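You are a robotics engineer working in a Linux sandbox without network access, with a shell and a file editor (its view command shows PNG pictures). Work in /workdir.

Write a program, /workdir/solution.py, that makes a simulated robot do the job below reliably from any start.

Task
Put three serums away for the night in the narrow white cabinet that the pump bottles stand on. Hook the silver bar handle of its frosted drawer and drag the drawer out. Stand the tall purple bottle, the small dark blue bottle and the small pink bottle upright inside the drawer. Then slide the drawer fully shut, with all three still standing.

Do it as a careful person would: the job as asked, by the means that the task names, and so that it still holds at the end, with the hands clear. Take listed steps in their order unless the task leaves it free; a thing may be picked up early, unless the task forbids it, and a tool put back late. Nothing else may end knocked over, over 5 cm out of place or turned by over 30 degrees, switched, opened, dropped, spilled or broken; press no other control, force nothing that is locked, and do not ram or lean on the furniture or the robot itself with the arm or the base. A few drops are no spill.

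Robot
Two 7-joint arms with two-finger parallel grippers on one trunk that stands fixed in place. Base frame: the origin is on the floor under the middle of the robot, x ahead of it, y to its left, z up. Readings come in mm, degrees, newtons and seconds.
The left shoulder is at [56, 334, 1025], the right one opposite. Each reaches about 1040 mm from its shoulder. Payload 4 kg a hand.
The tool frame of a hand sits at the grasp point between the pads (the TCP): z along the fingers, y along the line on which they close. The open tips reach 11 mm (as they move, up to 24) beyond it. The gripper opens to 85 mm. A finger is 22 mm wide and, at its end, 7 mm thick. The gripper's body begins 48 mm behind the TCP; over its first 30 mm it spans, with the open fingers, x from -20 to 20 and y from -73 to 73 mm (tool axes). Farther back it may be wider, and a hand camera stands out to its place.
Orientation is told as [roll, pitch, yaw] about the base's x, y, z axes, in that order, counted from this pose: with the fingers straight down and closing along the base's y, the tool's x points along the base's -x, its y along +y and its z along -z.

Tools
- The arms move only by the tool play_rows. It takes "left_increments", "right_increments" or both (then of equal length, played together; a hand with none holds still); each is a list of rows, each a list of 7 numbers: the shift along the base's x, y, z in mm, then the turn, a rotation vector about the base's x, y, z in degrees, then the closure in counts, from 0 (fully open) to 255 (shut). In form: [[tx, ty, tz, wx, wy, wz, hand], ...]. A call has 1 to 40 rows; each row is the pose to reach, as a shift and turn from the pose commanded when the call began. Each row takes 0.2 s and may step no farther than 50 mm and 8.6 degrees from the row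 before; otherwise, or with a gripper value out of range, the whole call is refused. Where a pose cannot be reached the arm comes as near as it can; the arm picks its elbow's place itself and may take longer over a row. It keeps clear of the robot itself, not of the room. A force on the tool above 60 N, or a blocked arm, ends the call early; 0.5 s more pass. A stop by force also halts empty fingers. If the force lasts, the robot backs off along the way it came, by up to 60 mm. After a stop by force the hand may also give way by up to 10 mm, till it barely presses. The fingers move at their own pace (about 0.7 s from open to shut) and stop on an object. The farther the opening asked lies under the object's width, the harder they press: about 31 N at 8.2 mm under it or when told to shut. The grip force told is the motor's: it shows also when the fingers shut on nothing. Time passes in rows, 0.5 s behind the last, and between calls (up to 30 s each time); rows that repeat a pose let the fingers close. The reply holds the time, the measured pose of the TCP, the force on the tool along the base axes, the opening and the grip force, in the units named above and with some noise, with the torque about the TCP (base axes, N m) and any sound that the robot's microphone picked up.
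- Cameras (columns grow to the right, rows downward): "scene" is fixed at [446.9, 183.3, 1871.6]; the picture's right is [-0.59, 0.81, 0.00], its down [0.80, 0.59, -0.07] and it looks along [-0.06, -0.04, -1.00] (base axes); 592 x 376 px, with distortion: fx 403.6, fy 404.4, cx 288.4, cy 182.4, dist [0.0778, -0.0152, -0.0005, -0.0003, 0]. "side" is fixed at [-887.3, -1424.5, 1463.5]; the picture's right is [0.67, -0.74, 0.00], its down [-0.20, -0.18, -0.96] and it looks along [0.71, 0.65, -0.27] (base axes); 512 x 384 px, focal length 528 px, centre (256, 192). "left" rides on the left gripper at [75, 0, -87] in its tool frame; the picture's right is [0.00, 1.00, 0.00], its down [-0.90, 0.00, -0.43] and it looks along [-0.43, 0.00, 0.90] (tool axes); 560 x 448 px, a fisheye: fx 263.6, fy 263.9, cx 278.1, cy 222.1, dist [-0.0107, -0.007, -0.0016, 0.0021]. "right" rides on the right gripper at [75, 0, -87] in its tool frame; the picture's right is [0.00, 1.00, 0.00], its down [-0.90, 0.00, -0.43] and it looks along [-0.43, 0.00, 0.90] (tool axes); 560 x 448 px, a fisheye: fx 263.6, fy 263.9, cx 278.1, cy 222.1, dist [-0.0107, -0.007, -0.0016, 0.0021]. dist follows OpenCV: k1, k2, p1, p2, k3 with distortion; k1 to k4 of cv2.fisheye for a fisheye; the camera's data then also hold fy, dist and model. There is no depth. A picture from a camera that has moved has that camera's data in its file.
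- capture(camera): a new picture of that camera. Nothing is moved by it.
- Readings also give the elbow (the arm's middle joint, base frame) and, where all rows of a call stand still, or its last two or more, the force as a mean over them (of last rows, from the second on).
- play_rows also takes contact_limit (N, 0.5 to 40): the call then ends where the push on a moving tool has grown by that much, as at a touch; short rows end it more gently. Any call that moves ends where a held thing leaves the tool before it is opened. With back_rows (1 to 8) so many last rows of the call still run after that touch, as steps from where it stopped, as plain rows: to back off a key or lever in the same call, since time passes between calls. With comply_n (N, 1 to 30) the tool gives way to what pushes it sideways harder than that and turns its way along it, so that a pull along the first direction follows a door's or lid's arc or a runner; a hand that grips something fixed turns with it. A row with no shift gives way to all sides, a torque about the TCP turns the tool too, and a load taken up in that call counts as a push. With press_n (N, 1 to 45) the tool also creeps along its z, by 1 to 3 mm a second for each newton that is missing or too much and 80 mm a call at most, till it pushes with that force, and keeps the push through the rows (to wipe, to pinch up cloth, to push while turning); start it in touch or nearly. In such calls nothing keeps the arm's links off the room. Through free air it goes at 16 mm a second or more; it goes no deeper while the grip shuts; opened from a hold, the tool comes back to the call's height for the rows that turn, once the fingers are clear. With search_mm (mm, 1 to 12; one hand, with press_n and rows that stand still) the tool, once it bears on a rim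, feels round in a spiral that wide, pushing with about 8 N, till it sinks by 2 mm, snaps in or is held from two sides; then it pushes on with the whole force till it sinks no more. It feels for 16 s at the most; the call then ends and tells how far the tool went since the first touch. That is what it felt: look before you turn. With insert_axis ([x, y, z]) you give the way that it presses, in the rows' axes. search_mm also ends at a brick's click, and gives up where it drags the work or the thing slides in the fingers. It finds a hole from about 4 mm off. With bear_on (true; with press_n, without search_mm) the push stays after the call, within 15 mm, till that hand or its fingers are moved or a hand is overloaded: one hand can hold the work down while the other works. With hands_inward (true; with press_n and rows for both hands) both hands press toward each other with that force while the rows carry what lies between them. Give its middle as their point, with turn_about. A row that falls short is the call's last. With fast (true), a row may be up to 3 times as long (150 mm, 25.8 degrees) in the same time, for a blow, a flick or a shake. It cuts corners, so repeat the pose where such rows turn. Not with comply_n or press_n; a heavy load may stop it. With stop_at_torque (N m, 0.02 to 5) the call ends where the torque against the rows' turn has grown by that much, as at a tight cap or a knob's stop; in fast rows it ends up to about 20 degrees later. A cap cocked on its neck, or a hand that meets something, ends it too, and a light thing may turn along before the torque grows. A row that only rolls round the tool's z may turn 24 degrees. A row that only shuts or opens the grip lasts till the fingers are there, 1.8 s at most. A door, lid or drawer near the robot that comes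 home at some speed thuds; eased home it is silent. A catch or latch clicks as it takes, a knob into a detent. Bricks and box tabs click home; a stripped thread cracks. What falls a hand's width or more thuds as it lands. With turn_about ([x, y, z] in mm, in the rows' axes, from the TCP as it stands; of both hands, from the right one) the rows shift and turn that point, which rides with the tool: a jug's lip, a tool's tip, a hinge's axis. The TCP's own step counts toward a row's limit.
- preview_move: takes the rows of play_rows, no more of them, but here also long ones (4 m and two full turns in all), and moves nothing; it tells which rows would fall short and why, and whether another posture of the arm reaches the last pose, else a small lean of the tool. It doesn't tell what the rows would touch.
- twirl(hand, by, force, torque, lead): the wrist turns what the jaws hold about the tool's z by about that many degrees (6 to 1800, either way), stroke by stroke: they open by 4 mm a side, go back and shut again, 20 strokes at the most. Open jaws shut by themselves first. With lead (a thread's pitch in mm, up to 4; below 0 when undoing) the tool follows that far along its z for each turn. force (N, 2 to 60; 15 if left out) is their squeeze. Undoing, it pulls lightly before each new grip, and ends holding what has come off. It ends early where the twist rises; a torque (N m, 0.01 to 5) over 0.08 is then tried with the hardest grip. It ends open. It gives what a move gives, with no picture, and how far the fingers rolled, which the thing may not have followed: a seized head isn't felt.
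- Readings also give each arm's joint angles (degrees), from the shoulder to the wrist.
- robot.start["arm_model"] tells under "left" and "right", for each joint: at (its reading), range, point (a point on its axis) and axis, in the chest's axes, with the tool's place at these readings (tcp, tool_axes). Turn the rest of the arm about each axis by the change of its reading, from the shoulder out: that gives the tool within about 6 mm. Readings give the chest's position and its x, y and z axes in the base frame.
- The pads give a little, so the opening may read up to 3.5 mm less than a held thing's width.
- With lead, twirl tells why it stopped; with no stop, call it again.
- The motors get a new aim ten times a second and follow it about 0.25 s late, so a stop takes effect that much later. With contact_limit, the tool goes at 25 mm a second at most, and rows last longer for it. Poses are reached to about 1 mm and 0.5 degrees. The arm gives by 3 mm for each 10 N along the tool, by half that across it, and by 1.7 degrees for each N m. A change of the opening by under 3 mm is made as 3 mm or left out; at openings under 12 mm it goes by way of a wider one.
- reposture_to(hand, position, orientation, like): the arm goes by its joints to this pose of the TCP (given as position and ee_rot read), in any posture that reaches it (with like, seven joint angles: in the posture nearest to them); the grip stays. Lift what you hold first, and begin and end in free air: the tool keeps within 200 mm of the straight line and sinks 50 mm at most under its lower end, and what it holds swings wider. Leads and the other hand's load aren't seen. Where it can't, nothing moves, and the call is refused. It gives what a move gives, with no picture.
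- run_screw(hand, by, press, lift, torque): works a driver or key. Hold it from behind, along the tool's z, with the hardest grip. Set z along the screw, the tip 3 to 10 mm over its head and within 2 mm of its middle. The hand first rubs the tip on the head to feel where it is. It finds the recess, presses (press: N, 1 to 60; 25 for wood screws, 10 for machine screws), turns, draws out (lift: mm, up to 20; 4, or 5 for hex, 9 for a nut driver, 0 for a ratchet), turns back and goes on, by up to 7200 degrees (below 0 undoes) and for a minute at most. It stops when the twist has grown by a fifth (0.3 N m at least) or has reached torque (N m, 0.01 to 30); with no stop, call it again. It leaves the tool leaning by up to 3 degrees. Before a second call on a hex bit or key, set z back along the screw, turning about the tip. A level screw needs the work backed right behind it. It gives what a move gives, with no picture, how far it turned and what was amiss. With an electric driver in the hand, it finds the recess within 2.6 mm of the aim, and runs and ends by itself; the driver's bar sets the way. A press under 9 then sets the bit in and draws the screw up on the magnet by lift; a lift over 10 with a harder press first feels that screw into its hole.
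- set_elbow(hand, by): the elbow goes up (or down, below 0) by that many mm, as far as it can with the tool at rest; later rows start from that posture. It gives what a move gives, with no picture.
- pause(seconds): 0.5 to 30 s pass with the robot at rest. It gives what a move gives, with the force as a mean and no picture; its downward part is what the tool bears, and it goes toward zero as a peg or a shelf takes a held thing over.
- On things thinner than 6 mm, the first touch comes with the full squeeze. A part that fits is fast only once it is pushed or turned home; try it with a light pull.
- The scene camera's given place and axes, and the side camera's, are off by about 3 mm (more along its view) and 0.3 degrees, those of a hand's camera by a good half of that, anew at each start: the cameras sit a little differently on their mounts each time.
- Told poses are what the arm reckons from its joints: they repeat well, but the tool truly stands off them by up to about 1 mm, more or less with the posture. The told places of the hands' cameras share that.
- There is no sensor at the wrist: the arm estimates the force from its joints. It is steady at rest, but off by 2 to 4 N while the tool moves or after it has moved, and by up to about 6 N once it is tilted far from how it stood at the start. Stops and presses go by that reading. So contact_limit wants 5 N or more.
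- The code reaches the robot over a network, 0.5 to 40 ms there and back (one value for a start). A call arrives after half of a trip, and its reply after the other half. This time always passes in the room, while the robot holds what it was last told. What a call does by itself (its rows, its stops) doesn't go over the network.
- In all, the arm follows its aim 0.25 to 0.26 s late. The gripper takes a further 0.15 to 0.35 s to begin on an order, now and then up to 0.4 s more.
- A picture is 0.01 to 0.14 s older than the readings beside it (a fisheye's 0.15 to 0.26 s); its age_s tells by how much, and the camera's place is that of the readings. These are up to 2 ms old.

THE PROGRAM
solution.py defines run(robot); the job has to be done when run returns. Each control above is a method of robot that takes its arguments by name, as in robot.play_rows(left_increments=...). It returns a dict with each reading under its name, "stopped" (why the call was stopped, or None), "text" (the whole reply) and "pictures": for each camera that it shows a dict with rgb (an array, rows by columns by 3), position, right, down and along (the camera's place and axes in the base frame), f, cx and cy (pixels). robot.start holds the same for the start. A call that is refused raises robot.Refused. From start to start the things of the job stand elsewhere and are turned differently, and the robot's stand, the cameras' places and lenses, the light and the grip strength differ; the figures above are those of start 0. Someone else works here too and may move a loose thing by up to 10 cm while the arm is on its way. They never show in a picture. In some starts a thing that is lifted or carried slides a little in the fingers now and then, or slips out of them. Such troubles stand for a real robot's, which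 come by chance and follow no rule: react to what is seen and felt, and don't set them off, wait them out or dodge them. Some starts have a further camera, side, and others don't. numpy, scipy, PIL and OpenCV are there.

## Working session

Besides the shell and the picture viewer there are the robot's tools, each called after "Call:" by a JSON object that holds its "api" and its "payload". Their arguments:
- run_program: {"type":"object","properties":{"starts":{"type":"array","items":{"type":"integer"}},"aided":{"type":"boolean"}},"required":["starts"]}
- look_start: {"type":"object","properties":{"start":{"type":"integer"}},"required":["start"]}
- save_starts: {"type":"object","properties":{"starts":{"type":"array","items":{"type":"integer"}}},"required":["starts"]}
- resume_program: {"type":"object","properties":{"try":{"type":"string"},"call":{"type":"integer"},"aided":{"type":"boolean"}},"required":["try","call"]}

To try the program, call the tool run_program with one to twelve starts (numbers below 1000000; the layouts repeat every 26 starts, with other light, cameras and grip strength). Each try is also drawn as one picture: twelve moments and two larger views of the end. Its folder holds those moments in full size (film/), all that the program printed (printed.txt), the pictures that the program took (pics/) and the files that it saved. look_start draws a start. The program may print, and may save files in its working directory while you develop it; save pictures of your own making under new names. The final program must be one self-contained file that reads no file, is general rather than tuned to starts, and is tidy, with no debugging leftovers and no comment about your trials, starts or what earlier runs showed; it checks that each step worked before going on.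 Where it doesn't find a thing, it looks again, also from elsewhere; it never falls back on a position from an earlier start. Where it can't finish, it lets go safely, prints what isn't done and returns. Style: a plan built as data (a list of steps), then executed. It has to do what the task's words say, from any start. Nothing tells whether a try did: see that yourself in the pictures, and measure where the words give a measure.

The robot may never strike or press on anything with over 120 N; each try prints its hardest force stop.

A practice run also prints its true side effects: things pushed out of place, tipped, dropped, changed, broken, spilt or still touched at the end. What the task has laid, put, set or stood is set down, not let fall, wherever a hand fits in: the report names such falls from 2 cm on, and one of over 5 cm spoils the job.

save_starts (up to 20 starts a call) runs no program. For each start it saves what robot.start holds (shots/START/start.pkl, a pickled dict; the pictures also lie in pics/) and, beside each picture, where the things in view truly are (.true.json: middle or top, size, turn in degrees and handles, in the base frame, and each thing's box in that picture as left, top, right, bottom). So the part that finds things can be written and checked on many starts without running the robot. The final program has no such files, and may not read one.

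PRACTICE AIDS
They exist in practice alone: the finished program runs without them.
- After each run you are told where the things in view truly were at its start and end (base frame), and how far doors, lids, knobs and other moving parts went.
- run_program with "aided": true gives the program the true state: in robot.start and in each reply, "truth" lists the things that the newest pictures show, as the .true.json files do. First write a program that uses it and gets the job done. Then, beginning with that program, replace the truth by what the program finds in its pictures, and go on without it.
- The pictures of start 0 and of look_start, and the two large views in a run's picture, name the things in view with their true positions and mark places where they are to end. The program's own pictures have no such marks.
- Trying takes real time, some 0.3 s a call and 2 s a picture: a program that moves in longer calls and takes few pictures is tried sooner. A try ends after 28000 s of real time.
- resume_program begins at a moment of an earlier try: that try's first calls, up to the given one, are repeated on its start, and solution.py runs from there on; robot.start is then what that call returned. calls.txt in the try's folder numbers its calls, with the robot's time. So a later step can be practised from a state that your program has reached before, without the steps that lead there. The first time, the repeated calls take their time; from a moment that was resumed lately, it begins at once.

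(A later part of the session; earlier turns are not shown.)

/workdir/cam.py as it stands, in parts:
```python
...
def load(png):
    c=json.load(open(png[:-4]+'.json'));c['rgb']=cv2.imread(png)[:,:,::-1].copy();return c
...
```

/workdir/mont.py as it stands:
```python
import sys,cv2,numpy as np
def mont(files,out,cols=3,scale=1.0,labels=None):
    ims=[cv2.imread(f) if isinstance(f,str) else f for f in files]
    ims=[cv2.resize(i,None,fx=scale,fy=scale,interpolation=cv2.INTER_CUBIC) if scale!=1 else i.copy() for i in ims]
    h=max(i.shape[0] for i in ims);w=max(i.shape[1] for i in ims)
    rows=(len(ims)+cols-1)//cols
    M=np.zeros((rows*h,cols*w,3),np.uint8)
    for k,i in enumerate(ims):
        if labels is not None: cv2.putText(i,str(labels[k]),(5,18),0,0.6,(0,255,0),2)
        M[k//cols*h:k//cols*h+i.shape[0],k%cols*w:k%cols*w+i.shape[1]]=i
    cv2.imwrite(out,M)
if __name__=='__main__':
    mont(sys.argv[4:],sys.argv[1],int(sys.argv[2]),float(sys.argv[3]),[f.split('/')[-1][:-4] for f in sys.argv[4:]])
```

Call:
{"api": "run_program", "payload": {"starts": [12,13,14,15,16,17,18,19,20,21,22,24], "aided": true}}

```text
start 12: the program ran to its end; ended at 44 s after 20 calls; force stops 0; side effects: none; picture: runs/010_start12/film.png
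truly, at the start (base frame, mm): serum cabinet drawer middle [900.0, 243.0, 647.0], slid to 0.0 (shut 0.0, open 330.0); serum bottle middle [737.0, 239.0, 982.0], turned 84.0 degrees; serum bottle middle [787.0, 122.0, 955.0], turned -135.0 degrees; serum bottle middle [873.0, 148.0, 958.0], turned 133.0 degrees; serum bottle cap middle [737.0, 239.0, 1051.0], turned 84.0 degrees; serum bottle cap middle [787.0, 122.0, 1000.0], turned -135.0 degrees; serum bottle cap middle [822.0, 296.0, 1016.0], turned -53.0 degrees; serum bottle middle [826.0, 217.0, 959.0], turned -55.0 degrees
truly, at the end (base frame, mm): serum cabinet drawer middle [900.0, 243.0, 647.0], slid to 0.0 (shut 0.0, open 330.0); serum bottle middle [737.0, 239.0, 982.0], turned 84.0 degrees; serum bottle middle [787.0, 122.0, 955.0], turned -135.0 degrees; serum bottle middle [873.0, 148.0, 958.0], turned 133.0 degrees; serum bottle cap middle [737.0, 239.0, 1051.0], turned 84.0 degrees; serum bottle middle [826.0, 217.0, 959.0], turned -55.0 degrees; serum bottle cap middle [787.0, 122.0, 1000.0], turned -135.0 degrees; serum bottle middle [914.0, 199.0, 966.0], turned -41.0 degrees; serum bottle middle [822.0, 296.0, 963.0], turned -53.0 degrees; serum bottle middle [885.0, 246.0, 965.0], turned -57.0 degrees; serum bottle cap middle [822.0, 296.0, 1016.0], turned -53.0 degrees; serum bottle middle [974.0, 135.0, 986.0], turned -42.0 degrees; serum bottle middle [935.0, 275.0, 986.0], turned -53.0 degrees; cleanser bottle cap middle [910.0, 370.0, 1053.0], turned -41.0 degrees; toner bottle middle [984.0, 220.0, 986.0], turned -50.0 degrees; navy towel middle [822.0, 154.0, 311.0], its own corners [[859.0, 367.0, 348.0], [682.0, 193.0, 182.0], [853.0, 10.0, 176.0], [1032.0, 187.0, 348.0]],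 62% lying open
truly, parts that move: serum cabinet drawer slides from 0 (shut) to 330 (open) mm: 0 at the start, 0 to 0 on the way, 0 at the end
 right t 44.0 p [732.1  75.  700.9] err [-0.6 -0.7 -0.1] [ 0.1 -0.4 -0.1] F [-1.  -1.3 -0.2] T [0.15, -0.17, 0.08] w 23.7 0.1 q [ 21.   69.3 -10.7  71.6 -68.9   5.2   0.7] el [429.1, -194.0, 1174.9] None

start 13: the program ran to its end; ended at 40 s after 20 calls; force stops 0; side effects: none; picture: runs/010_start13/film.png
truly, at the start (base frame, mm): serum cabinet drawer middle [900.0, 101.0, 647.0], slid to 0.0 (shut 0.0, open 330.0); serum bottle middle [892.0, -90.0, 982.0], turned -17.0 degrees; serum bottle middle [860.0, 54.0, 955.0], turned -135.0 degrees; serum bottle middle [738.0, 33.0, 958.0], turned -170.0 degrees
truly, at the end (base frame, mm): serum cabinet drawer middle [900.0, 101.0, 647.0], slid to 0.0 (shut 0.0, open 330.0); serum bottle middle [892.0, -90.0, 982.0], turned -17.0 degrees; serum bottle middle [860.0, 54.0, 955.0], turned -135.0 degrees; serum bottle middle [738.0, 33.0, 958.0], turned -170.0 degrees; serum bottle cap middle [860.0, 54.0, 1000.0], turned -135.0 degrees; serum bottle middle [899.0, 148.0, 959.0], turned -55.0 degrees; serum bottle cap middle [892.0, -90.0, 1051.0], turned -17.0 degrees; navy towel middle [822.0, 12.0, 311.0], its own corners [[859.0, 226.0, 348.0], [682.0, 51.0, 182.0], [853.0, -132.0, 176.0], [1032.0, 46.0, 348.0]], 62% lying open; serum bottle middle [987.0, 130.0, 966.0], turned -41.0 degrees; serum bottle middle [895.0, 228.0, 963.0], turned -53.0 degrees; serum bottle middle [957.0, 177.0, 965.0], turned -57.0 degrees; serum bottle cap middle [895.0, 228.0, 1016.0], turned -53.0 degrees; serum bottle middle [1047.0, 66.0, 986.0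], turned -42.0 degrees
truly, parts that move: serum cabinet drawer slides from 0 (shut) to 330 (open) mm: 0 at the start, 0 to 0 on the way, 0 at the end
 right t 39.6 p [733.7 -66.5 701.2] err [ 1.  -0.2  0.2] [-0.1  0.  -0.1] F [-2.6 -0.4  2.5] T [-0.31, -0.12, -0.11] w 23.1 0.1 q [ -2.8  69.2 -28.8  82.6 -38.7  -0.3  -6.9] el [451.9, -355.9, 1177.1] None

start 14: the program ran to its end; ended at 41 s after 20 calls; force stops 0; side effects: none; picture: runs/010_start14/film.png
truly, at the start (base frame, mm): serum cabinet drawer middle [900.0, 172.0, 647.0], slid to 0.0 (shut 0.0, open 330.0); serum bottle middle [880.0, 84.0, 982.0], turned 86.0 degrees; serum bottle middle [790.0, 55.0, 955.0], turned -135.0 degrees; serum bottle middle [882.0, -47.0, 958.0], turned -91.0 degrees
truly, at the end (base frame, mm): serum cabinet drawer middle [900.0, 172.0, 647.0], slid to 0.0 (shut 0.0, open 330.0); serum bottle middle [880.0, 84.0, 982.0], turned 86.0 degrees; serum bottle middle [790.0, 55.0, 955.0], turned -135.0 degrees; serum bottle middle [882.0, -47.0, 958.0], turned -91.0 degrees; serum bottle cap middle [790.0, 55.0, 1000.0], turned -135.0 degrees; serum bottle middle [829.0, 149.0, 959.0], turned -55.0 degrees; serum bottle middle [917.0, 131.0, 966.0], turned -41.0 degrees; serum bottle middle [825.0, 229.0, 963.0], turned -53.0 degrees; serum bottle middle [887.0, 178.0, 965.0], turned -57.0 degrees; serum bottle cap middle [825.0, 229.0, 1016.0], turned -53.0 degrees; serum bottle middle [978.0, 67.0, 986.0], turned -42.0 degrees; serum bottle cap middle [880.0, 84.0, 1051.0], turned 86.0 degrees; navy towel middle [822.0, 83.0, 311.0], its own corners [[859.0, 296.0, 348.0], [682.0, 122.0, 182.0], [853.0, -61.0, 176.0], [1032.0,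 117.0, 348.0]], 62% lying open; serum bottle middle [939.0, 208.0, 986.0], turned -53.0 degrees; toner bottle middle [986.0, 152.0, 986.0], turned -50.0 degrees; cleanser bottle cap middle [914.0, 303.0, 1053.0], turned -41.0 degrees
truly, parts that move: serum cabinet drawer slides from 0 (shut) to 330 (open) mm: 0 at the start, 0 to 0 on the way, 0 at the end
 right t 40.8 p [733.2   4.4 701.3] err [ 0.5 -0.3  0.3] [ 0.   0.1 -0.3] F [ 2.1 -2.2  0.4] T [-0.02, 0.22, 0.19] w 23.0 0.0 q [  7.9  69.1 -22.9  77.9 -54.3   0.3  -0.9] el [449.0, -282.1, 1177.1] None

start 15: the program ran to its end; ended at 43 s after 20 calls; force stops 0; side effects: none; picture: runs/010_start15/film.png
truly, at the start (base frame, mm): serum cabinet drawer middle [900.0, 101.0, 647.0], slid to 0.0 (shut 0.0, open 330.0); serum bottle middle [682.0, 106.0, 982.0], turned 128.0 degrees; serum bottle middle [863.0, 57.0, 955.0], turned -135.0 degrees; serum bottle middle [963.0, -49.0, 958.0], turned 27.0 degrees; serum bottle cap middle [682.0, 106.0, 1051.0], turned 128.0 degrees
truly, at the end (base frame, mm): serum cabinet drawer middle [900.0, 101.0, 647.0], slid to 0.0 (shut 0.0, open 330.0); serum bottle middle [682.0, 106.0, 982.0], turned 128.0 degrees; serum bottle middle [863.0, 57.0, 955.0], turned -135.0 degrees; serum bottle middle [963.0, -49.0, 958.0], turned 27.0 degrees; serum bottle cap middle [682.0, 106.0, 1051.0], turned 128.0 degrees; serum bottle cap middle [863.0, 57.0, 1000.0], turned -135.0 degrees; serum bottle middle [902.0, 151.0, 959.0], turned -55.0 degrees; navy towel middle [822.0, 12.0, 311.0], its own corners [[859.0, 225.0, 348.0], [682.0, 51.0, 182.0], [853.0, -132.0, 176.0], [1032.0, 46.0, 348.0]], 62% lying open; serum bottle middle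 [989.0, 132.0, 966.0], turned -41.0 degrees; serum bottle middle [898.0, 231.0, 963.0], turned -53.0 degrees; serum bottle middle [960.0, 180.0, 965.0], turned -57.0 degrees; serum bottle cap middle [898.0, 231.0, 1016.0], turned -53.0 degrees; serum bottle middle [1050.0, 69.0, 986.0], turned -42.0 degrees
truly, parts that move: serum cabinet drawer slides from 0 (shut) to 330 (open) mm: 0 at the start, 0 to 0 on the way, 0 at the end
 right t 42.9 p [732.9 -65.7 700.1] err [ 0.2  0.6 -0.9] [ 0.2 -0.2  0.1] F [-0.6 -1.3  0.7] T [-0.13, -0.06, 0.05] w 23.7 0.1 q [ -3.5  69.7 -29.8  82.8 -38.6  -0.8  -6.1] el [453.1, -360.0, 1173.0] None

start 16: the program ran to its end; ended at 41 s after 20 calls; force stops 0; side effects: none; picture: runs/010_start16/film.png
truly, at the start (base frame, mm): serum cabinet drawer middle [935.0, 207.0, 647.0], slid to 0.0 (shut 0.0, open 330.0); serum bottle middle [883.0, 70.0, 982.0], turned 151.0 degrees; serum bottle middle [877.0, 141.0, 955.0], turned -135.0 degrees; serum bottle middle [952.0, 26.0, 958.0], turned 163.0 degrees
truly, at the end (base frame, mm): serum cabinet drawer middle [935.0, 207.0, 647.0], slid to 0.0 (shut 0.0, open 330.0); serum bottle middle [883.0, 70.0, 982.0], turned 151.0 degrees; serum bottle middle [877.0, 141.0, 955.0], turned -135.0 degrees; serum bottle middle [952.0, 26.0, 958.0], turned 163.0 degrees; serum bottle cap middle [877.0, 141.0, 1000.0], turned -135.0 degrees; serum bottle middle [916.0, 235.0, 959.0], turned -55.0 degrees; serum bottle cap middle [883.0, 70.0, 1051.0], turned 151.0 degrees; serum bottle middle [1004.0, 218.0, 966.0], turned -41.0 degrees; serum bottle middle [912.0, 315.0, 963.0], turned -53.0 degrees; serum bottle middle [974.0, 264.0, 965.0], turned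 -57.0 degrees; navy towel middle [858.0, 118.0, 311.0], its own corners [[895.0, 332.0, 348.0], [717.0, 157.0, 182.0], [888.0, -26.0, 176.0], [1067.0, 152.0, 348.0]], 62% lying open; serum bottle cap middle [912.0, 315.0, 1016.0], turned -53.0 degrees; serum bottle middle [1064.0, 153.0, 986.0], turned -42.0 degrees
truly, parts that move: serum cabinet drawer slides from 0 (shut) to 330 (open) mm: 0 at the start, 0 to 0 on the way, 0 at the end
 right t 41.4 p [768.3  39.4 700.9] err [ 0.6 -0.3 -0.1] [0.3 0.1 0.1] F [-0.5  0.2 -0.3] T [0.06, -0.17, -0.07] w 23.1 0.0 q [172.4 -95.6  99.4  67.9 -73.2 -41.2  66.1] el [477.0, -373.0, 990.2] None

start 17: the program ran to its end; ended at 43 s after 20 calls; force stops 0; side effects: none; picture: runs/010_start17/film.png
truly, at the start (base frame, mm): serum cabinet drawer middle [865.0, 207.0, 647.0], slid to 0.0 (shut 0.0, open 330.0); serum bottle middle [809.0, 130.0, 982.0], turned -23.0 degrees; serum bottle middle [741.0, 150.0, 955.0], turned -135.0 degrees; serum bottle middle [795.0, 32.0, 958.0], turned -54.0 degrees; serum bottle cap middle [741.0, 150.0, 1000.0], turned -135.0 degrees; serum bottle cap middle [809.0, 130.0, 1051.0], turned -23.0 degrees; serum bottle cap middle [777.0, 323.0, 1016.0], turned -53.0 degrees; serum bottle middle [780.0, 244.0, 959.0], turned -55.0 degrees; serum bottle middle [777.0, 323.0, 963.0], turned -53.0 degrees
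truly, at the end (base frame, mm): serum cabinet drawer middle [865.0, 207.0, 647.0], slid to 0.0 (shut 0.0, open 330.0); serum bottle middle [809.0, 130.0, 982.0], turned -23.0 degrees; serum bottle middle [741.0, 150.0, 955.0], turned -135.0 degrees; serum bottle middle [795.0, 32.0, 958.0], turned -54.0 degrees; serum bottle cap middle [777.0, 323.0, 1016.0], turned -53.0 degrees; serum bottle cap middle [741.0, 150.0, 1000.0], turned -135.0 degrees; serum bottle middle [780.0, 244.0, 959.0], turned -55.0 degrees; serum bottle middle [777.0, 323.0, 963.0], turned -53.0 degrees; serum bottle middle [868.0, 226.0, 966.0], turned -41.0 degrees; cleanser bottle cap middle [865.0, 397.0, 1053.0], turned -41.0 degrees; serum bottle middle [839.0, 273.0, 965.0], turned -57.0 degrees; serum bottle cap middle [809.0, 130.0, 1051.0], turned -23.0 degrees; serum bottle middle [929.0, 161.0, 986.0], turned -42.0 degrees; navy towel middle [787.0, 118.0, 311.0], its own corners [[824.0, 332.0, 348.0], [646.0, 157.0, 182.0], [817.0, -26.0, 176.0], [997.0, 152.0, 348.0]], 62% lying open; serum bottle cap middle [902.0, 441.0, 1048.0], turned -50.0 degrees; cleanser bottle middle [865.0, 397.0, 984.0], turned -41.0 degrees
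truly, parts that move: serum cabinet drawer slides from 0 (shut) to 330 (open) mm: 0 at the start, 0 to 0 on the way, 0 at the end
 right t 42.6 p [697.8  39.8 701.3] err [0.1 0.1 0.3] [-0.2 -0.1  0.1] F [1.1 0.1 0.8] T [-0.07, 0.2, 0.12] w 22.9 0.1 q [  1.6  75.  -44.4  82.1 -66.8 -18.4  23.7] el [464.9, -325.8, 1138.0] None

start 18: the program ran to its end; ended at 43 s after 20 calls; force stops 0; side effects: none; picture: runs/010_start18/film.png
truly, at the start (base frame, mm): serum cabinet drawer middle [900.0, 172.0, 647.0], slid to 0.0 (shut 0.0, open 330.0); serum bottle middle [861.0, 37.0, 982.0], turned 161.0 degrees; serum bottle middle [776.0, 115.0, 955.0], turned -135.0 degrees; serum bottle middle [860.0, 113.0, 958.0], turned 45.0 degrees; serum bottle cap middle [776.0, 115.0, 1000.0], turned -135.0 degrees; serum bottle cap middle [812.0, 288.0, 1016.0], turned -53.0 degrees; serum bottle middle [815.0, 209.0, 959.0], turned -55.0 degrees; serum bottle middle [812.0, 288.0, 963.0], turned -53.0 degrees
truly, at the end (base frame, mm): serum cabinet drawer middle [900.0, 172.0, 647.0], slid to 0.0 (shut 0.0, open 330.0); serum bottle middle [861.0, 37.0, 982.0], turned 161.0 degrees; serum bottle middle [776.0, 115.0, 955.0], turned -135.0 degrees; serum bottle middle [860.0, 113.0, 958.0], turned 45.0 degrees; serum bottle cap middle [776.0, 115.0, 1000.0], turned -135.0 degrees; serum bottle middle [815.0, 209.0, 959.0], turned -55.0 degrees; serum bottle cap middle [812.0, 288.0, 1016.0], turned -53.0 degrees; serum bottle middle [903.0, 190.0, 966.0], turned -41.0 degrees; serum bottle cap middle [861.0, 37.0, 1051.0], turned 161.0 degrees; serum bottle middle [874.0, 238.0, 965.0], turned -57.0 degrees; serum bottle middle [812.0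, 288.0, 963.0], turned -53.0 degrees; serum bottle middle [964.0, 126.0, 986.0], turned -42.0 degrees; cleanser bottle cap middle [900.0, 361.0, 1053.0], turned -41.0 degrees; navy towel middle [822.0, 83.0, 311.0], its own corners [[859.0, 296.0, 348.0], [682.0, 122.0, 182.0], [853.0, -61.0, 176.0], [1032.0, 116.0, 348.0]], 62% lying open; toner bottle middle [973.0, 212.0, 986.0], turned -50.0 degrees; serum bottle middle [926.0, 267.0, 986.0], turned -53.0 degrees
truly, parts that move: serum cabinet drawer slides from 0 (shut) to 330 (open) mm: 0 at the start, 0 to 0 on the way, 0 at the end
 right t 43.1 p [732.7   4.1 700.1] err [-0.  -0.6 -0.9] [0.1 0.2 0. ] F [1.  0.8 1.1] T [-0.15, 0.15, 0.17] w 23.0 0.1 q [  7.6  69.3 -23.1  77.9 -52.1   0.5  -2.7] el [449.9, -284.0, 1176.1] None

start 19: the program ran to its end; ended at 42 s after 20 calls; force stops 0; side effects: none; picture: runs/010_start19/film.png
truly, at the start (base frame, mm): serum cabinet drawer middle [935.0, 207.0, 647.0], slid to 0.0 (shut 0.0, open 330.0); serum bottle middle [778.0, 209.0, 982.0], turned -112.0 degrees; serum bottle middle [820.0, 84.0, 955.0], turned -135.0 degrees; serum bottle middle [938.0, 55.0, 958.0], turned -25.0 degrees
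truly, at the end (base frame, mm): serum cabinet drawer middle [935.0, 207.0, 647.0], slid to 0.0 (shut 0.0, open 330.0); serum bottle middle [778.0, 209.0, 982.0], turned -112.0 degrees; serum bottle middle [820.0, 84.0, 955.0], turned -135.0 degrees; serum bottle middle [938.0, 55.0, 958.0], turned -25.0 degrees; serum bottle middle [859.0, 179.0, 959.0], turned -55.0 degrees; serum bottle cap middle [820.0, 84.0, 1000.0], turned -135.0 degrees; serum bottle cap middle [778.0, 209.0, 1051.0], turned -112.0 degrees; serum bottle middle [947.0, 161.0, 966.0], turned -41.0 degrees; serum bottle middle [855.0, 258.0, 963.0], turned -53.0 degrees; serum bottle middle [917.0, 207.0, 965.0], turned -57.0 degrees; serum bottle middle [1008.0, 97.0, 986.0], turned -42.0 degrees; serum bottle cap middle [855.0, 258.0, 1016.0], turned -53.0 degrees; serum bottle middle [969.0, 238.0, 986.0], turned -53.0 degrees; toner bottle middle [1016.0, 182.0, 986.0], turned -50.0 degrees; navy towel middle [858.0, 118.0, 311.0], its own corners [[895.0, 332.0, 348.0], [717.0, 157.0, 182.0], [888.0, -26.0, 176.0], [1067.0, 152.0, 348.0]], 62% lying open; serum bottle middle [1075.0, 120.0, 986.0], turned -47.0 degrees
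truly, parts that move: serum cabinet drawer slides from 0 (shut) to 330 (open) mm: 0 at the start, 0 to 0 on the way, 0 at the end
 right t 41.7 p [768.2  39.8 701.7] err [0.5 0.1 0.7] [ 0.1  0.2 -0.2] F [-1.  -1.   0.5] T [-0.04, -0.15, -0.08] w 23.2 0.2 q [ 17.7  70.8  -9.   66.1 -50.6  11.2 -15.9] el [440.0, -215.0, 1163.9] None

start 20: the program ran to its end; ended at 42 s after 20 calls; force stops 0; side effects: none; picture: runs/010_start20/film.png
truly, at the start (base frame, mm): serum cabinet drawer middle [829.0, 172.0, 647.0], slid to 0.0 (shut 0.0, open 330.0); serum bottle middle [725.0, 167.0, 982.0], turned 127.0 degrees; serum bottle middle [787.0, 122.0, 955.0], turned -135.0 degrees; serum bottle middle [829.0, 7.0, 958.0], turned 174.0 degrees; serum bottle cap middle [725.0, 167.0, 1051.0], turned 127.0 degrees; serum bottle cap middle [787.0, 122.0, 1000.0], turned -135.0 degrees; serum bottle cap middle [822.0, 296.0, 1016.0], turned -53.0 degrees; serum bottle middle [826.0, 217.0, 959.0], turned -55.0 degrees; serum bottle middle [822.0, 296.0, 963.0], turned -53.0 degrees
truly, at the end (base frame, mm): serum cabinet drawer middle [829.0, 172.0, 647.0], slid to 0.0 (shut 0.0, open 330.0); serum bottle middle [725.0, 167.0, 982.0], turned 127.0 degrees; serum bottle middle [787.0, 122.0, 955.0], turned -135.0 degrees; serum bottle middle [829.0, 7.0, 958.0], turned 174.0 degrees; serum bottle cap middle [725.0, 167.0, 1051.0], turned 127.0 degrees; serum bottle cap middle [787.0, 122.0, 1000.0], turned -135.0 degrees; serum bottle cap middle [822.0, 296.0, 1016.0], turned -53.0 degrees; serum bottle middle [826.0, 217.0, 959.0], turned -55.0 degrees; serum bottle middle [822.0, 296.0, 963.0], turned -53.0 degrees; cleanser bottle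 cap middle [910.0, 370.0, 1053.0], turned -41.0 degrees; navy towel middle [752.0, 83.0, 311.0], its own corners [[789.0, 296.0, 348.0], [611.0, 122.0, 182.0], [782.0, -61.0, 176.0], [961.0, 117.0, 348.0]], 62% lying open; serum bottle middle [914.0, 198.0, 966.0], turned -41.0 degrees; serum bottle middle [885.0, 246.0, 965.0], turned -57.0 degrees; serum bottle middle [974.0, 135.0, 986.0], turned -42.0 degrees; serum bottle cap middle [947.0, 413.0, 1048.0], turned -50.0 degrees; cleanser bottle middle [910.0, 370.0, 984.0], turned -41.0 degrees
truly, parts that move: serum cabinet drawer slides from 0 (shut) to 330 (open) mm: 0 at the start, 0 to 0 on the way, 0 at the end
 right t 42.3 p [661.8   4.4 701. ] err [ 0.1 -0.3  0. ] [-0.4 -0.1 -0.1] F [ 1.2 -0.9  0.5] T [-0.17, 0.08, -0.03] w 23.3 0.1 q [ -7.5  78.8 -55.3  92.7 -54.7 -29.   20.4] el [467.0, -392.0, 1112.2] None

start 21: the program ran to its end; ended at 41 s after 20 calls; force stops 0; side effects: none; picture: runs/010_start21/film.png
truly, at the start (base frame, mm): serum cabinet drawer middle [900.0, 172.0, 647.0], slid to 0.0 (shut 0.0, open 330.0); serum bottle middle [771.0, 117.0, 982.0], turned 115.0 degrees; serum bottle middle [784.0, 49.0, 955.0], turned -135.0 degrees; serum bottle middle [743.0, 180.0, 958.0], turned 15.0 degrees; serum bottle cap middle [771.0, 117.0, 1051.0], turned 115.0 degrees; serum bottle cap middle [784.0, 49.0, 1000.0], turned -135.0 degrees; serum bottle cap middle [819.0, 222.0, 1016.0], turned -53.0 degrees; serum bottle middle [819.0, 222.0, 963.0], turned -53.0 degrees; serum bottle middle [823.0, 143.0, 959.0], turned -55.0 degrees
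truly, at the end (base frame, mm): serum cabinet drawer middle [900.0, 172.0, 647.0], slid to 0.0 (shut 0.0, open 330.0); serum bottle middle [771.0, 117.0, 982.0], turned 115.0 degrees; serum bottle middle [784.0, 49.0, 955.0], turned -135.0 degrees; serum bottle middle [743.0, 180.0, 958.0], turned 15.0 degrees; serum bottle middle [823.0, 143.0, 959.0], turned -55.0 degrees; serum bottle cap middle [784.0, 49.0, 1000.0], turned -135.0 degrees; serum bottle middle [911.0, 124.0, 966.0], turned -41.0 degrees; serum bottle middle [819.0, 222.0, 963.0], turned -53.0 degrees; serum bottle middle [882.0, 172.0, 965.0], turned -57.0 degrees; serum bottle cap middle [819.0, 222.0, 1016.0], turned -53.0 degrees; serum bottle cap middle [771.0, 117.0, 1051.0], turned 115.0 degrees; serum bottle middle [972.0, 61.0, 986.0], turned -42.0 degrees; serum bottle middle [933.0, 202.0, 986.0], turned -53.0 degrees; toner bottle middle [981.0, 146.0, 986.0], turned -50.0 degrees; cleanser bottle cap middle [907.0, 296.0, 1053.0], turned -41.0 degrees; navy towel middle [822.0, 83.0, 311.0], its own corners [[859.0, 296.0, 348.0], [682.0, 122.0, 182.0], [853.0, -61.0, 176.0], [1032.0, 116.0, 348.0]], 62% lying open
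truly, parts that move: serum cabinet drawer slides from 0 (shut) to 330 (open) mm: 0 at the start, 0 to 0 on the way, 0 at the end
 right t 41.1 p [732.1   5.4 701.3] err [-0.6  0.7  0.3] [ 0.2  0.2 -0. ] F [-0.7  0.6  0.4] T [0.05, 0.05, -0.33] w 23.2 0.1 q [  7.5  69.2 -23.4  78.  -53.5   0.4  -1.2] el [449.9, -284.1, 1176.0] None

start 22: the program ran to its end; ended at 43 s after 20 calls; force stops 0; side effects: none; picture: runs/010_start22/film.png
truly, at the start (base frame, mm): serum cabinet drawer middle [900.0, 172.0, 647.0], slid to 0.0 (shut 0.0, open 330.0); serum bottle middle [826.0, 27.0, 982.0], turned 117.0 degrees; serum bottle middle [840.0, 105.0, 955.0], turned -135.0 degrees; serum bottle middle [807.0, 192.0, 958.0], turned -7.0 degrees
truly, at the end (base frame, mm): serum cabinet drawer middle [900.0, 172.0, 647.0], slid to 0.0 (shut 0.0, open 330.0); serum bottle middle [826.0, 27.0, 982.0], turned 117.0 degrees; serum bottle middle [840.0, 105.0, 955.0], turned -135.0 degrees; serum bottle middle [807.0, 192.0, 958.0], turned -7.0 degrees; serum bottle cap middle [840.0, 105.0, 1000.0], turned -135.0 degrees; serum bottle middle [879.0, 199.0, 959.0], turned -55.0 degrees; serum bottle cap middle [826.0, 27.0, 1051.0], turned 117.0 degrees; serum bottle middle [967.0, 181.0, 966.0], turned -41.0 degrees; serum bottle cap middle [875.0, 278.0, 1016.0], turned -53.0 degrees; serum bottle middle [875.0, 278.0, 963.0], turned -53.0 degrees; serum bottle middle [938.0, 228.0, 965.0], turned -57.0 degrees; navy towel middle [822.0, 83.0, 311.0], its own corners [[859.0, 296.0, 348.0], [682.0, 122.0, 182.0], [853.0, -61.0, 176.0], [1032.0, 117.0, 348.0]], 62% lying open; serum bottle middle [1027.0, 117.0, 986.0], turned -42.0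 degrees
truly, parts that move: serum cabinet drawer slides from 0 (shut) to 330 (open) mm: 0 at the start, 0 to 0 on the way, 0 at the end
 right t 43.4 p [734.    4.4 701.1] err [ 1.3 -0.3  0.1] [-0.  -0.1 -0.2] F [-1.   0.   1.1] T [-0.21, -0.1, -0.36] w 23.5 0.1 q [  7.6  69.3 -23.4  77.9 -52.6   0.   -2. ] el [449.9, -283.9, 1175.9] None

start 24: the program ran to its end; ended at 44 s after 20 calls; force stops 0; side effects: none; picture: runs/010_start24/film.png
truly, at the start (base frame, mm): serum cabinet drawer middle [935.0, 137.0, 647.0], slid to 0.0 (shut 0.0, open 330.0); serum bottle middle [781.0, 181.0, 982.0], turned -162.0 degrees; serum bottle middle [818.0, 73.0, 955.0], turned -135.0 degrees; serum bottle middle [985.0, 26.0, 958.0], turned 33.0 degrees; serum bottle cap middle [781.0, 181.0, 1051.0], turned -162.0 degrees; serum bottle cap middle [818.0, 73.0, 1000.0], turned -135.0 degrees; serum bottle cap middle [853.0, 247.0, 1016.0], turned -53.0 degrees
truly, at the end (base frame, mm): serum cabinet drawer middle [935.0, 137.0, 647.0], slid to 0.0 (shut 0.0, open 330.0); serum bottle middle [781.0, 181.0, 982.0], turned -162.0 degrees; serum bottle middle [818.0, 73.0, 955.0], turned -135.0 degrees; serum bottle middle [985.0, 26.0, 958.0], turned 33.0 degrees; serum bottle cap middle [818.0, 73.0, 1000.0], turned -135.0 degrees; serum bottle middle [856.0, 168.0, 959.0], turned -55.0 degrees; serum bottle cap middle [781.0, 181.0, 1051.0], turned -162.0 degrees; serum bottle middle [944.0, 149.0, 966.0], turned -41.0 degrees; serum bottle middle [916.0, 196.0, 965.0], turned -57.0 degrees; serum bottle middle [853.0, 247.0, 963.0], turned -53.0 degrees; serum bottle cap middle [853.0, 247.0, 1016.0], turned -53.0 degrees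; serum bottle middle [1005.0, 85.0, 986.0], turned -42.0 degrees; navy towel middle [858.0, 48.0, 311.0], its own corners [[895.0, 261.0, 348.0], [717.0, 87.0, 182.0], [888.0, -96.0, 176.0], [1067.0, 81.0, 348.0]], 62% lying open; toner bottle middle [1014.0, 171.0, 986.0], turned -50.0 degrees; serum bottle middle [967.0, 226.0, 986.0], turned -53.0 degrees; cleanser bottle cap middle [941.0, 321.0, 1053.0], turned -41.0 degrees
truly, parts that move: serum cabinet drawer slides from 0 (shut) to 330 (open) mm: 0 at the start, 0 to 0 on the way, 0 at the end
 right t 43.5 p [767.8 -30.2 701.4] err [0.1 0.1 0.4] [ 0.1  0.1 -0.1] F [-0.1  3.  -1. ] T [-0.32, -0.02, -0.19] w 23.8 0.0 q [  5.8  70.2 -19.6  72.2 -40.7   7.5 -13.3] el [453.9, -296.1, 1168.9] None
```

View /workdir/start0/pics/000_scene.png

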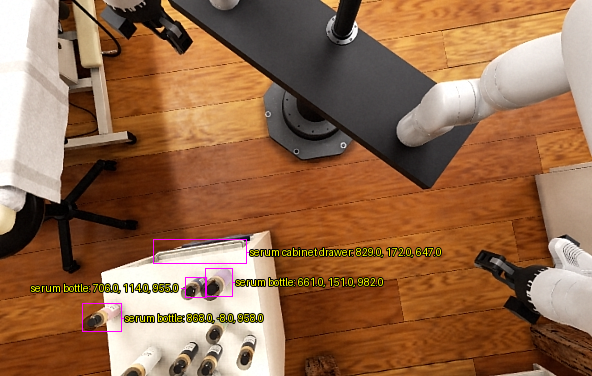

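```bash
cd /workdir; ls runs/010_start12/pics | head -40; python3 - <<'E'
import pickle,cv2
from mont import mont
ims=[];lab=[]
for s in (12,16):
    log=pickle.load(open(f'runs/010_start{s}/log.pkl','rb'))
    for r in log[1:]:
        for k,c in r['pictures'].items():
            ims.append(c['rgb'][:,:,::-1].copy());lab.append(f"{s} {r['tag']} {k}")
print(len(ims))
mont(ims[:8],'tmp/m.png',3,1,lab[:8])
E
```

```text
000_left.json
000_left.png
000_right.json
000_right.png
000_scene.json
000_scene.png
000_side.json
000_side.png
004_left.json
004_left.png
008_right.json
008_right.png
009_scene.json
009_scene.png
011_left.json
011_left.png
015_right.json
015_right.png
017_right.json
017_right.png
021_right.json
021_right.png
025_right.json
025_right.png
16
```

View /workdir/tmp/m.png

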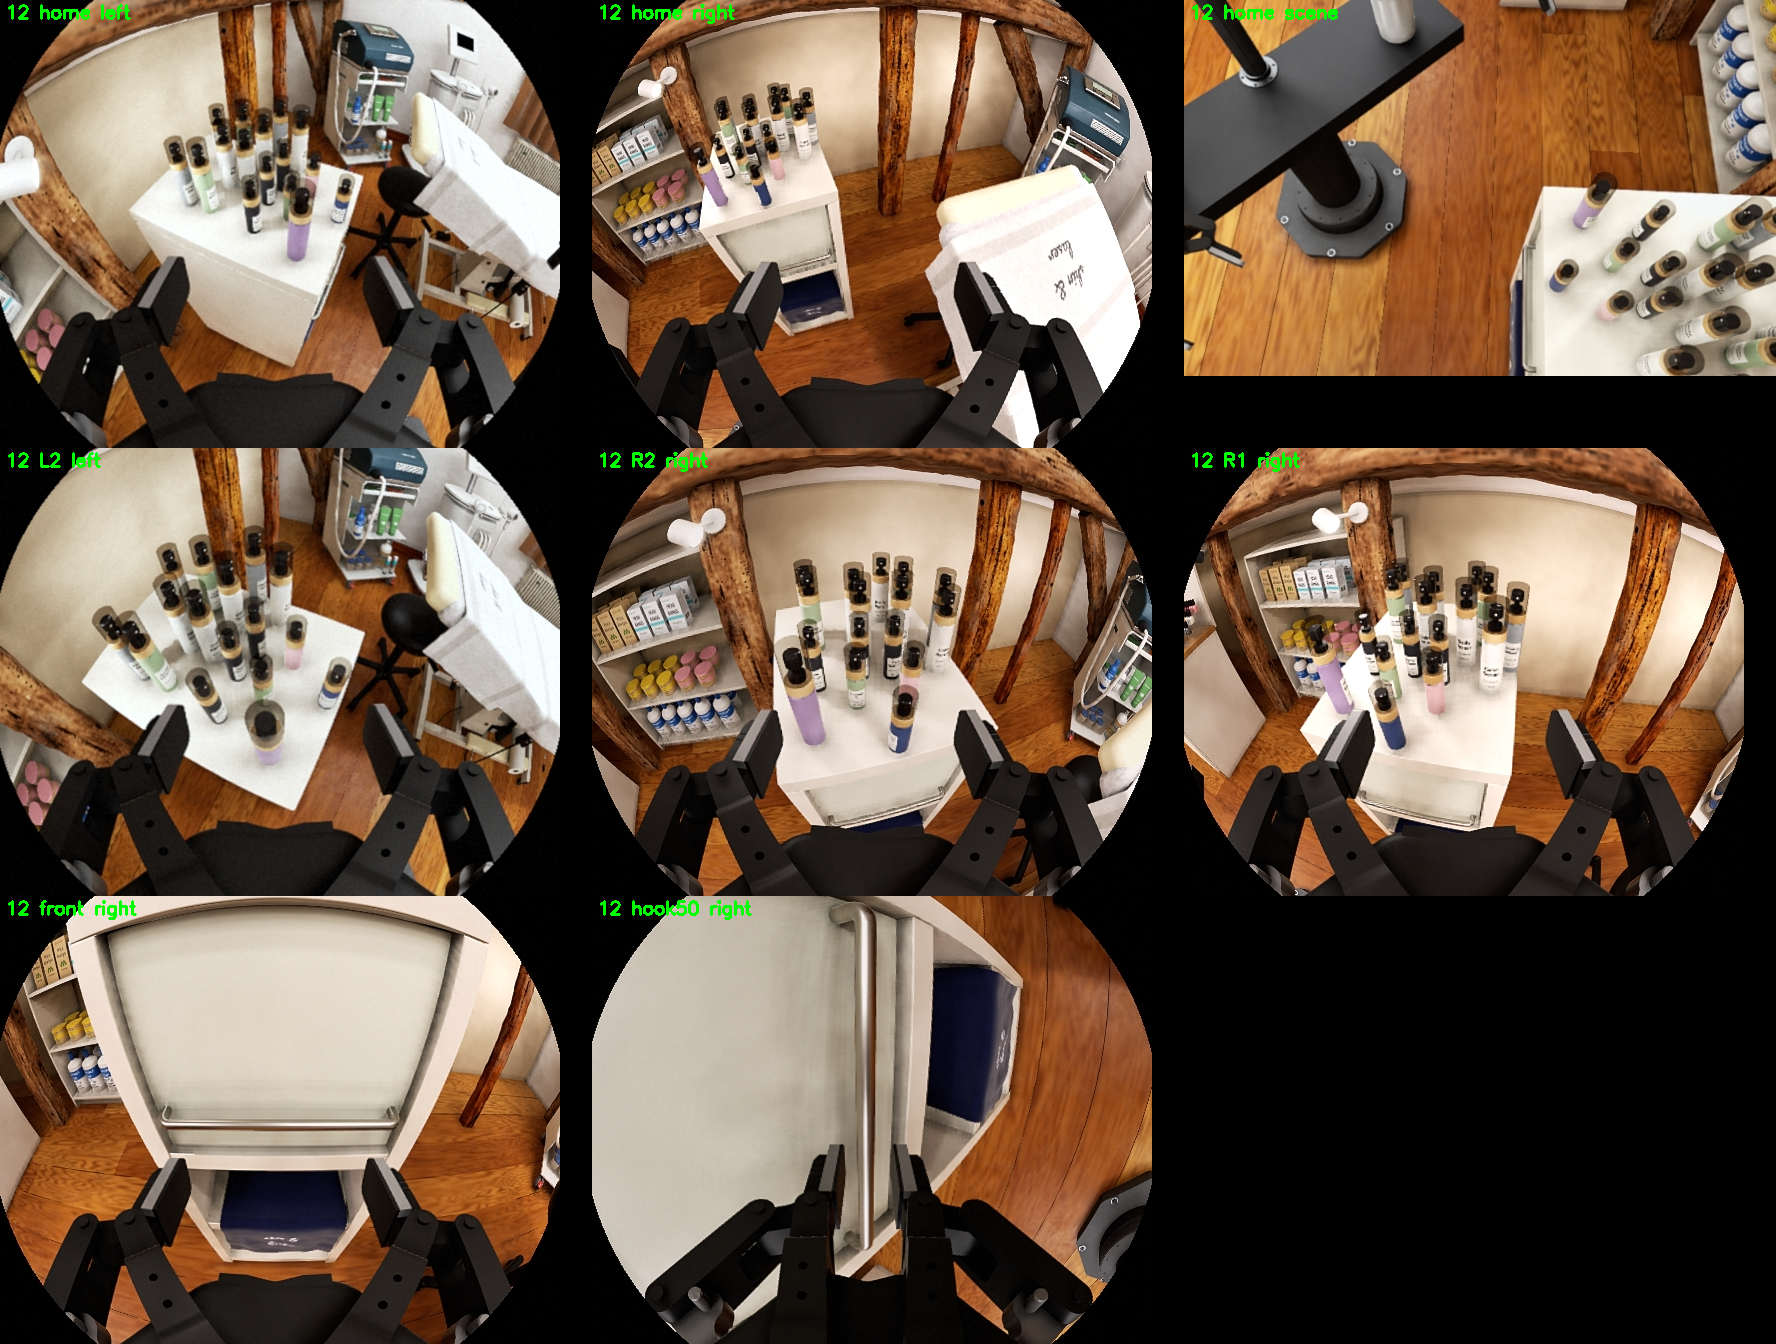

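```bash
cd /workdir; python3 - <<'E'
import pickle,numpy as np,glob
from cam import A,B
np.set_printoptions(precision=0,suppress=True,linewidth=200)
full={}
for f in glob.glob('runs/009_start*/log.pkl')+glob.glob('runs/010_start*/log.pkl')+['runs/008_start23/log.pkl']:
    s=int(f.split('start')[1].split('/')[0]);log=pickle.load(open(f,'rb'))
    h=[t for t in log[0]['truth'] if 'handles' in t][0]['handles'][0]
    L=[]
    for r in log:
        for t in r['truth']:
            if 'bottle' in t['name'] and 'cap' not in t['name']:
                m=np.array(t['middle'])-h;v=(m@A,m@B,t['middle'][2],t['size'][0],t['size'][2])
                if not any(np.hypot(v[0]-u[0],v[1]-u[1])<10 for u in L): L.append(v)
    full[s]=(h,L)
pickle.dump(full,open('tmp/full.pkl','wb'))
for s in (0,12,13,19,24):
    print(s,full[s][0],len(full[s][1]));print(np.array(sorted(full[s][1])).T)
print([len(full[s][1]) for s in sorted(full)])
print(log[0]['truth'][:2])
print(log[0]['arm_model']['left']['range'])
E
```

```text
Traceback (most recent call last):
  File "<stdin>", line 12, in <module>
KeyError: 'middle'
```

```bash
cd /workdir; python3 - <<'E'
import pickle
log=pickle.load(open('runs/010_start12/log.pkl','rb'))
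print(log[0]['truth'][:3]); print(log[0]['arm_model']['left']['range']); print(log[0].keys())
E
```

```text
[{'name': 'serum cabinet drawer', 'centre': [900.0, 243.0, 647.0], 'handles': [[760.0, 103.0, 655.0]], 'moves': 'slides', 'axis': [-0.71, -0.71, 0.0], 'now': 0.0, 'shut_open': [0.0, 330.0]}, {'name': 'serum bottle', 'centre': [737.0, 239.0, 982.0], 'size': [37.0, 37.0, 164.0], 'yaw': 84.0, 'tilt': 0, 'foot_top_z': [900.0, 1064.0]}, {'name': 'serum bottle', 'centre': [787.0, 122.0, 955.0], 'size': [30.0, 30.0, 109.0], 'yaw': -135.0, 'tilt': 0, 'foot_top_z': [900.0, 1009.0]}]
[[-175.0, 175.0], [-126.0, 126.0], [-175.0, 175.0], [2.0, 145.0], [-175.0, 175.0], [-117.0, 117.0], [-175.0, 175.0]]
dict_keys(['stopped', 'text', 'clock', 'left_position', 'left_ee_rot', 'left_ft_force', 'left_wrist_torque', 'left_gripper_width', 'left_grasp_force', 'left_joint angles', 'left_elbow', 'right_position', 'right_ee_rot', 'right_ft_force', 'right_wrist_torque', 'right_gripper_width', 'right_grasp_force', 'right_joint angles', 'right_elbow', 'chest position', 'chest axes', 'truth', 'pictures', 'arm_model', 'tag'])
```

```bash
cd /workdir; python3 - <<'E'
import pickle,numpy as np,glob
from cam import A,B
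np.set_printoptions(precision=0,suppress=True,linewidth=200)
full={}
for f in glob.glob('runs/009_start*/log.pkl')+glob.glob('runs/010_start*/log.pkl')+['runs/008_start23/log.pkl']:
    s=int(f.split('start')[1].split('/')[0]);log=pickle.load(open(f,'rb'))
    h=[t for t in log[0]['truth'] if 'handles' in t][0]['handles'][0]
    L=[]
    for r in log:
        for t in r['truth']:
            if 'bottle' in t['name'] and 'cap' not in t['name']:
                m=np.array(t['centre'])-h;v=(m@A,m@B,t['size'][0],t['size'][2])
                if not any(np.hypot(v[0]-u[0],v[1]-u[1])<10 for u in L): L.append(v)
    full[s]=(h,L)
pickle.dump(full,open('tmp/full.pkl','wb'))
for s in (0,12,13,19,24):
    print(s,full[s][0],len(full[s][1]));print(np.array(sorted(full[s][1])).T)
print([len(full[s][1]) for s in sorted(full)])
E
```

```text
0 [689.0, 32.0, 655.0] 12
[[  64.   70.   98.  165.  211.  214.  218.  226.  279.  284.  332.  389.]
 [ 104.   46. -155.   86.  -78.   10.  144.   64.  -24.   49.  134.  139.]
 [  37.   30.   30.   30.   37.   30.   30.   30.   37.   37.   37.   37.]
 [ 164.  109.  116.  118.  172.  132.  126.  130.  172.  172.  167.  162.]]
12 [760.0, 103.0, 655.0] 13
[[  33.   80.  112.  127.  174.  177.  180.  190.  239.  241.  245.  295.  298.]
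 [  -6.  112.  -48.   34. -129.  -41.   93.   13. -160.  -76.   -2.   83.   -2.]
 [  30.   37.   30.   30.   37.   30.   30.   30.   37.   37.   37.   37.   37.]
 [ 109.  164.  116.  118.  172.  132.  126.  130.  172.  172.  172.  167.  172.]]
13 [760.0, -39.0, 655.0] 11
[[  35.   57.  136.  231.  277.  280.  284.  292.  344.  349.  398.]
 [  66. -129.   -5.   34. -129.  -41.   93.   13.  -74.   -1.   83.]
 [  30.   37.   30.   30.   37.   30.   30.   30.   37.   37.   37.]
 [ 116.  164.  109.  118.  172.  132.  126.  130.  172.  172.  167.]]
19 [795.0, 67.0, 655.0] 14
[[  30.   88.   93.  124.  172.  174.  177.  185.  235.  238.  244.  293.  296.  308.]
 [  -6.  112. -110.   34. -129.  -41.   93.   13. -161.  -75.   -2.   83.   -1. -105.]
 [  30.   37.   30.   30.   37.   30.   30.   30.   37.   37.   37.   37.   37.   37.]
 [ 109.  164.  116.  118.  172.  132.  126.  130.  172.  172.  172.  167.  172.  172.]]
24 [795.0, -3.0, 655.0] 12
[[  70.  120.  155.  164.  211.  213.  218.  226.  276.  278.  284.  332.]
 [  37.  140. -114.   78.  -86.    2.  136.   55. -117.  -32.   40.  126.]
 [  30.   37.   30.   30.   37.   30.   30.   30.   37.   37.   37.   37.]
 [ 109.  164.  116.  118.  172.  132.  126.  130.  172.  172.  172.  167.]]
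[12, 11, 12, 11, 12, 14, 11, 13, 11, 11, 12, 14, 13, 11, 13, 11, 12, 13, 12, 14, 11, 13, 12, 11, 12]
```

```bash
cd /workdir; python3 - <<'E'
import pickle,numpy as np,glob
np.set_printoptions(precision=1,suppress=True,linewidth=200)
for s in range(0,26,3):
    st=pickle.load(open(f'shots/{s}/start.pkl','rb'))
    print(s,st['chest position'],st['chest axes'][0],st['left_position'],st['right_position'],st['left_joint angles'],st['right_joint angles'],list(st['pictures']))
print(st['arm_model']['right'])
E
cat runs/010_start16/calls.txt | cut -c1-220 | head -30
```

```text
0 [0.2, 0.1, 1024.7] [1.0, 0.0002, 0.0] [312.2, 570.3, 1100.8] [332.0, -177.9, 1188.5] [-42.2, 4.9, 1.8, 91.3, -0.2, 83.9, -135.9] [29.1, 0.2, 0.1, 80.2, 0.0, 99.5, 151.0] ['scene', 'right', 'left', 'side']
3 [-0.2, 0.0, 1024.8] [1.0, 0.0002, 0.0] [420.5, 185.2, 1142.1] [355.2, -123.8, 1170.1] [1.6, 11.8, -26.1, 76.8, 5.2, 92.5, 153.0] [34.9, 6.5, 0.3, 76.8, 0.0, 96.7, 145.4] ['scene', 'right', 'left', 'side']
6 [-0.1, 0.0, 1024.9] [1.0, 0.0002, 0.0] [424.4, 175.8, 1101.2] [427.7, -167.9, 1143.0] [-7.4, 15.1, -40.3, 82.5, 9.7, 85.9, 147.4] [-6.7, 16.4, -43.0, 73.9, 11.1, 93.9, 145.6] ['scene', 'right', 'left', 'side']
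9 [-0.1, -0.2, 1024.8] [1.0, 0.0002, 0.0] [427.1, 170.5, 1130.0] [423.7, -180.0, 1148.7] [0.1, 14.2, -31.4, 76.9, 7.3, 90.9, 149.4] [-4.6, 13.8, -36.3, 74.6, 8.1, 94.0, 149.7] ['scene', 'right', 'left', 'side']
12 [-0.0, -0.0, 1024.8] [1.0, 0.0002, 0.0] [418.1, 191.6, 1126.1] [442.6, -125.7, 1100.8] [-19.3, 15.9, -54.7, 80.0, 12.9, 90.5, 145.8] [6.8, 19.3, -31.2, 75.8, 9.8, 87.5, 142.9] ['scene', 'right', 'left', 'side']
15 [-0.1, 0.2, 1024.8] [1.0, 0.0, 0.0] [352.2, 132.4, 1179.1] [347.2, -143.5, 1178.0] [28.2, 5.9, -6.6, 75.8, 0.8, 98.4, 145.3] [32.9, 4.3, 0.2, 77.8, -0.1, 98.0, 147.3] ['scene', 'right', 'left', 'side']
18 [0.1, 0.2, 1024.9] [1.0, 0.0, 0.0] [424.9, 173.4, 1100.8] [422.2, -181.9, 1101.3] [-4.7, 14.7, -36.8, 82.4, 8.7, 85.7, 148.2] [6.4, 11.8, -19.9, 83.8, 4.0, 85.1, 153.8] ['scene', 'right', 'left', 'side']
21 [-0.0, 0.0, 1024.9] [1.0, 0.0, 0.0] [419.2, 187.0, 1101.6] [341.4, -158.0, 1182.9] [-2.8, 12.3, -30.8, 84.3, 6.2, 85.2, 152.2] [30.3, 2.7, -1.0, 78.7, 0.1, 98.7, 148.7] ['scene', 'right', 'left', 'side']
24 [0.1, -0.1, 1024.7] [1.0, 0.0002, 0.0] [435.4, 147.6, 1122.4] [428.8, -166.6, 1121.8] [4.0, 16.7, -31.0, 75.1, 8.6, 90.4, 146.1] [-5.2, 16.0, -40.1, 77.7, 10.2, 89.9, 146.3] ['scene', 'right', 'left', 'side']
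{'at': [-5.22, 15.99, -40.07, 77.68, 10.19, 89.91, 146.26], 'range': [[-175.0, 175.0], [-126.0, 126.0], [-175.0, 175.0], [2.0, 145.0], [-175.0, 175.0], [-117.0, 117.0], [-175.0, 175.0]], 'point': [[60.0, -330.0, -128.4], [59.5, -335.4, 0.0], [116.6, -347.0, 202.2], [170.8, -347.0, 405.6], [340.7, -226.0, 406.6], [428.7, -167.0, 406.5], [428.6, -166.8, 239.0]], 'axis': [[0.0, 0.0, 1.0], [0.091, 0.9959, 0.0], [-0.2743, 0.0251, -0.9613], [-0.5466, 0.8184, 0.1773], [-0.8315, -0.5555, 0.0009], [-0.5555, 0.8315, 0.0003], [-0.0004, -0.0006, 1.0]], 'slides': [False, False, False, False, False, False, False], 'tcp': [428.7, -166.7, 97.0], 'tool_axes': [[-1.0, -0.0001, -0.0004], [-0.0001, 1.0, 0.0006], [0.0004, 0.0006, -1.0]]}
1 1.5 s play_rows
2 11.3 s reposture_to
3 11.3 s capture
4 12.7 s play_rows
5 22.8 s reposture_to
6 22.8 s capture
7 22.8 s capture
8 24.9 s play_rows
9 24.9 s capture
10 27.0 s play_rows
11 30.7 s play_rows
12 30.7 s capture
13 33.0 s play_rows
14 33.0 s capture
15 34.7 s play_rows
16 37.0 s play_rows
17 37.0 s capture
18 40.3 s play_rows
19 41.4 s play_rows
20 41.4 s capture
```

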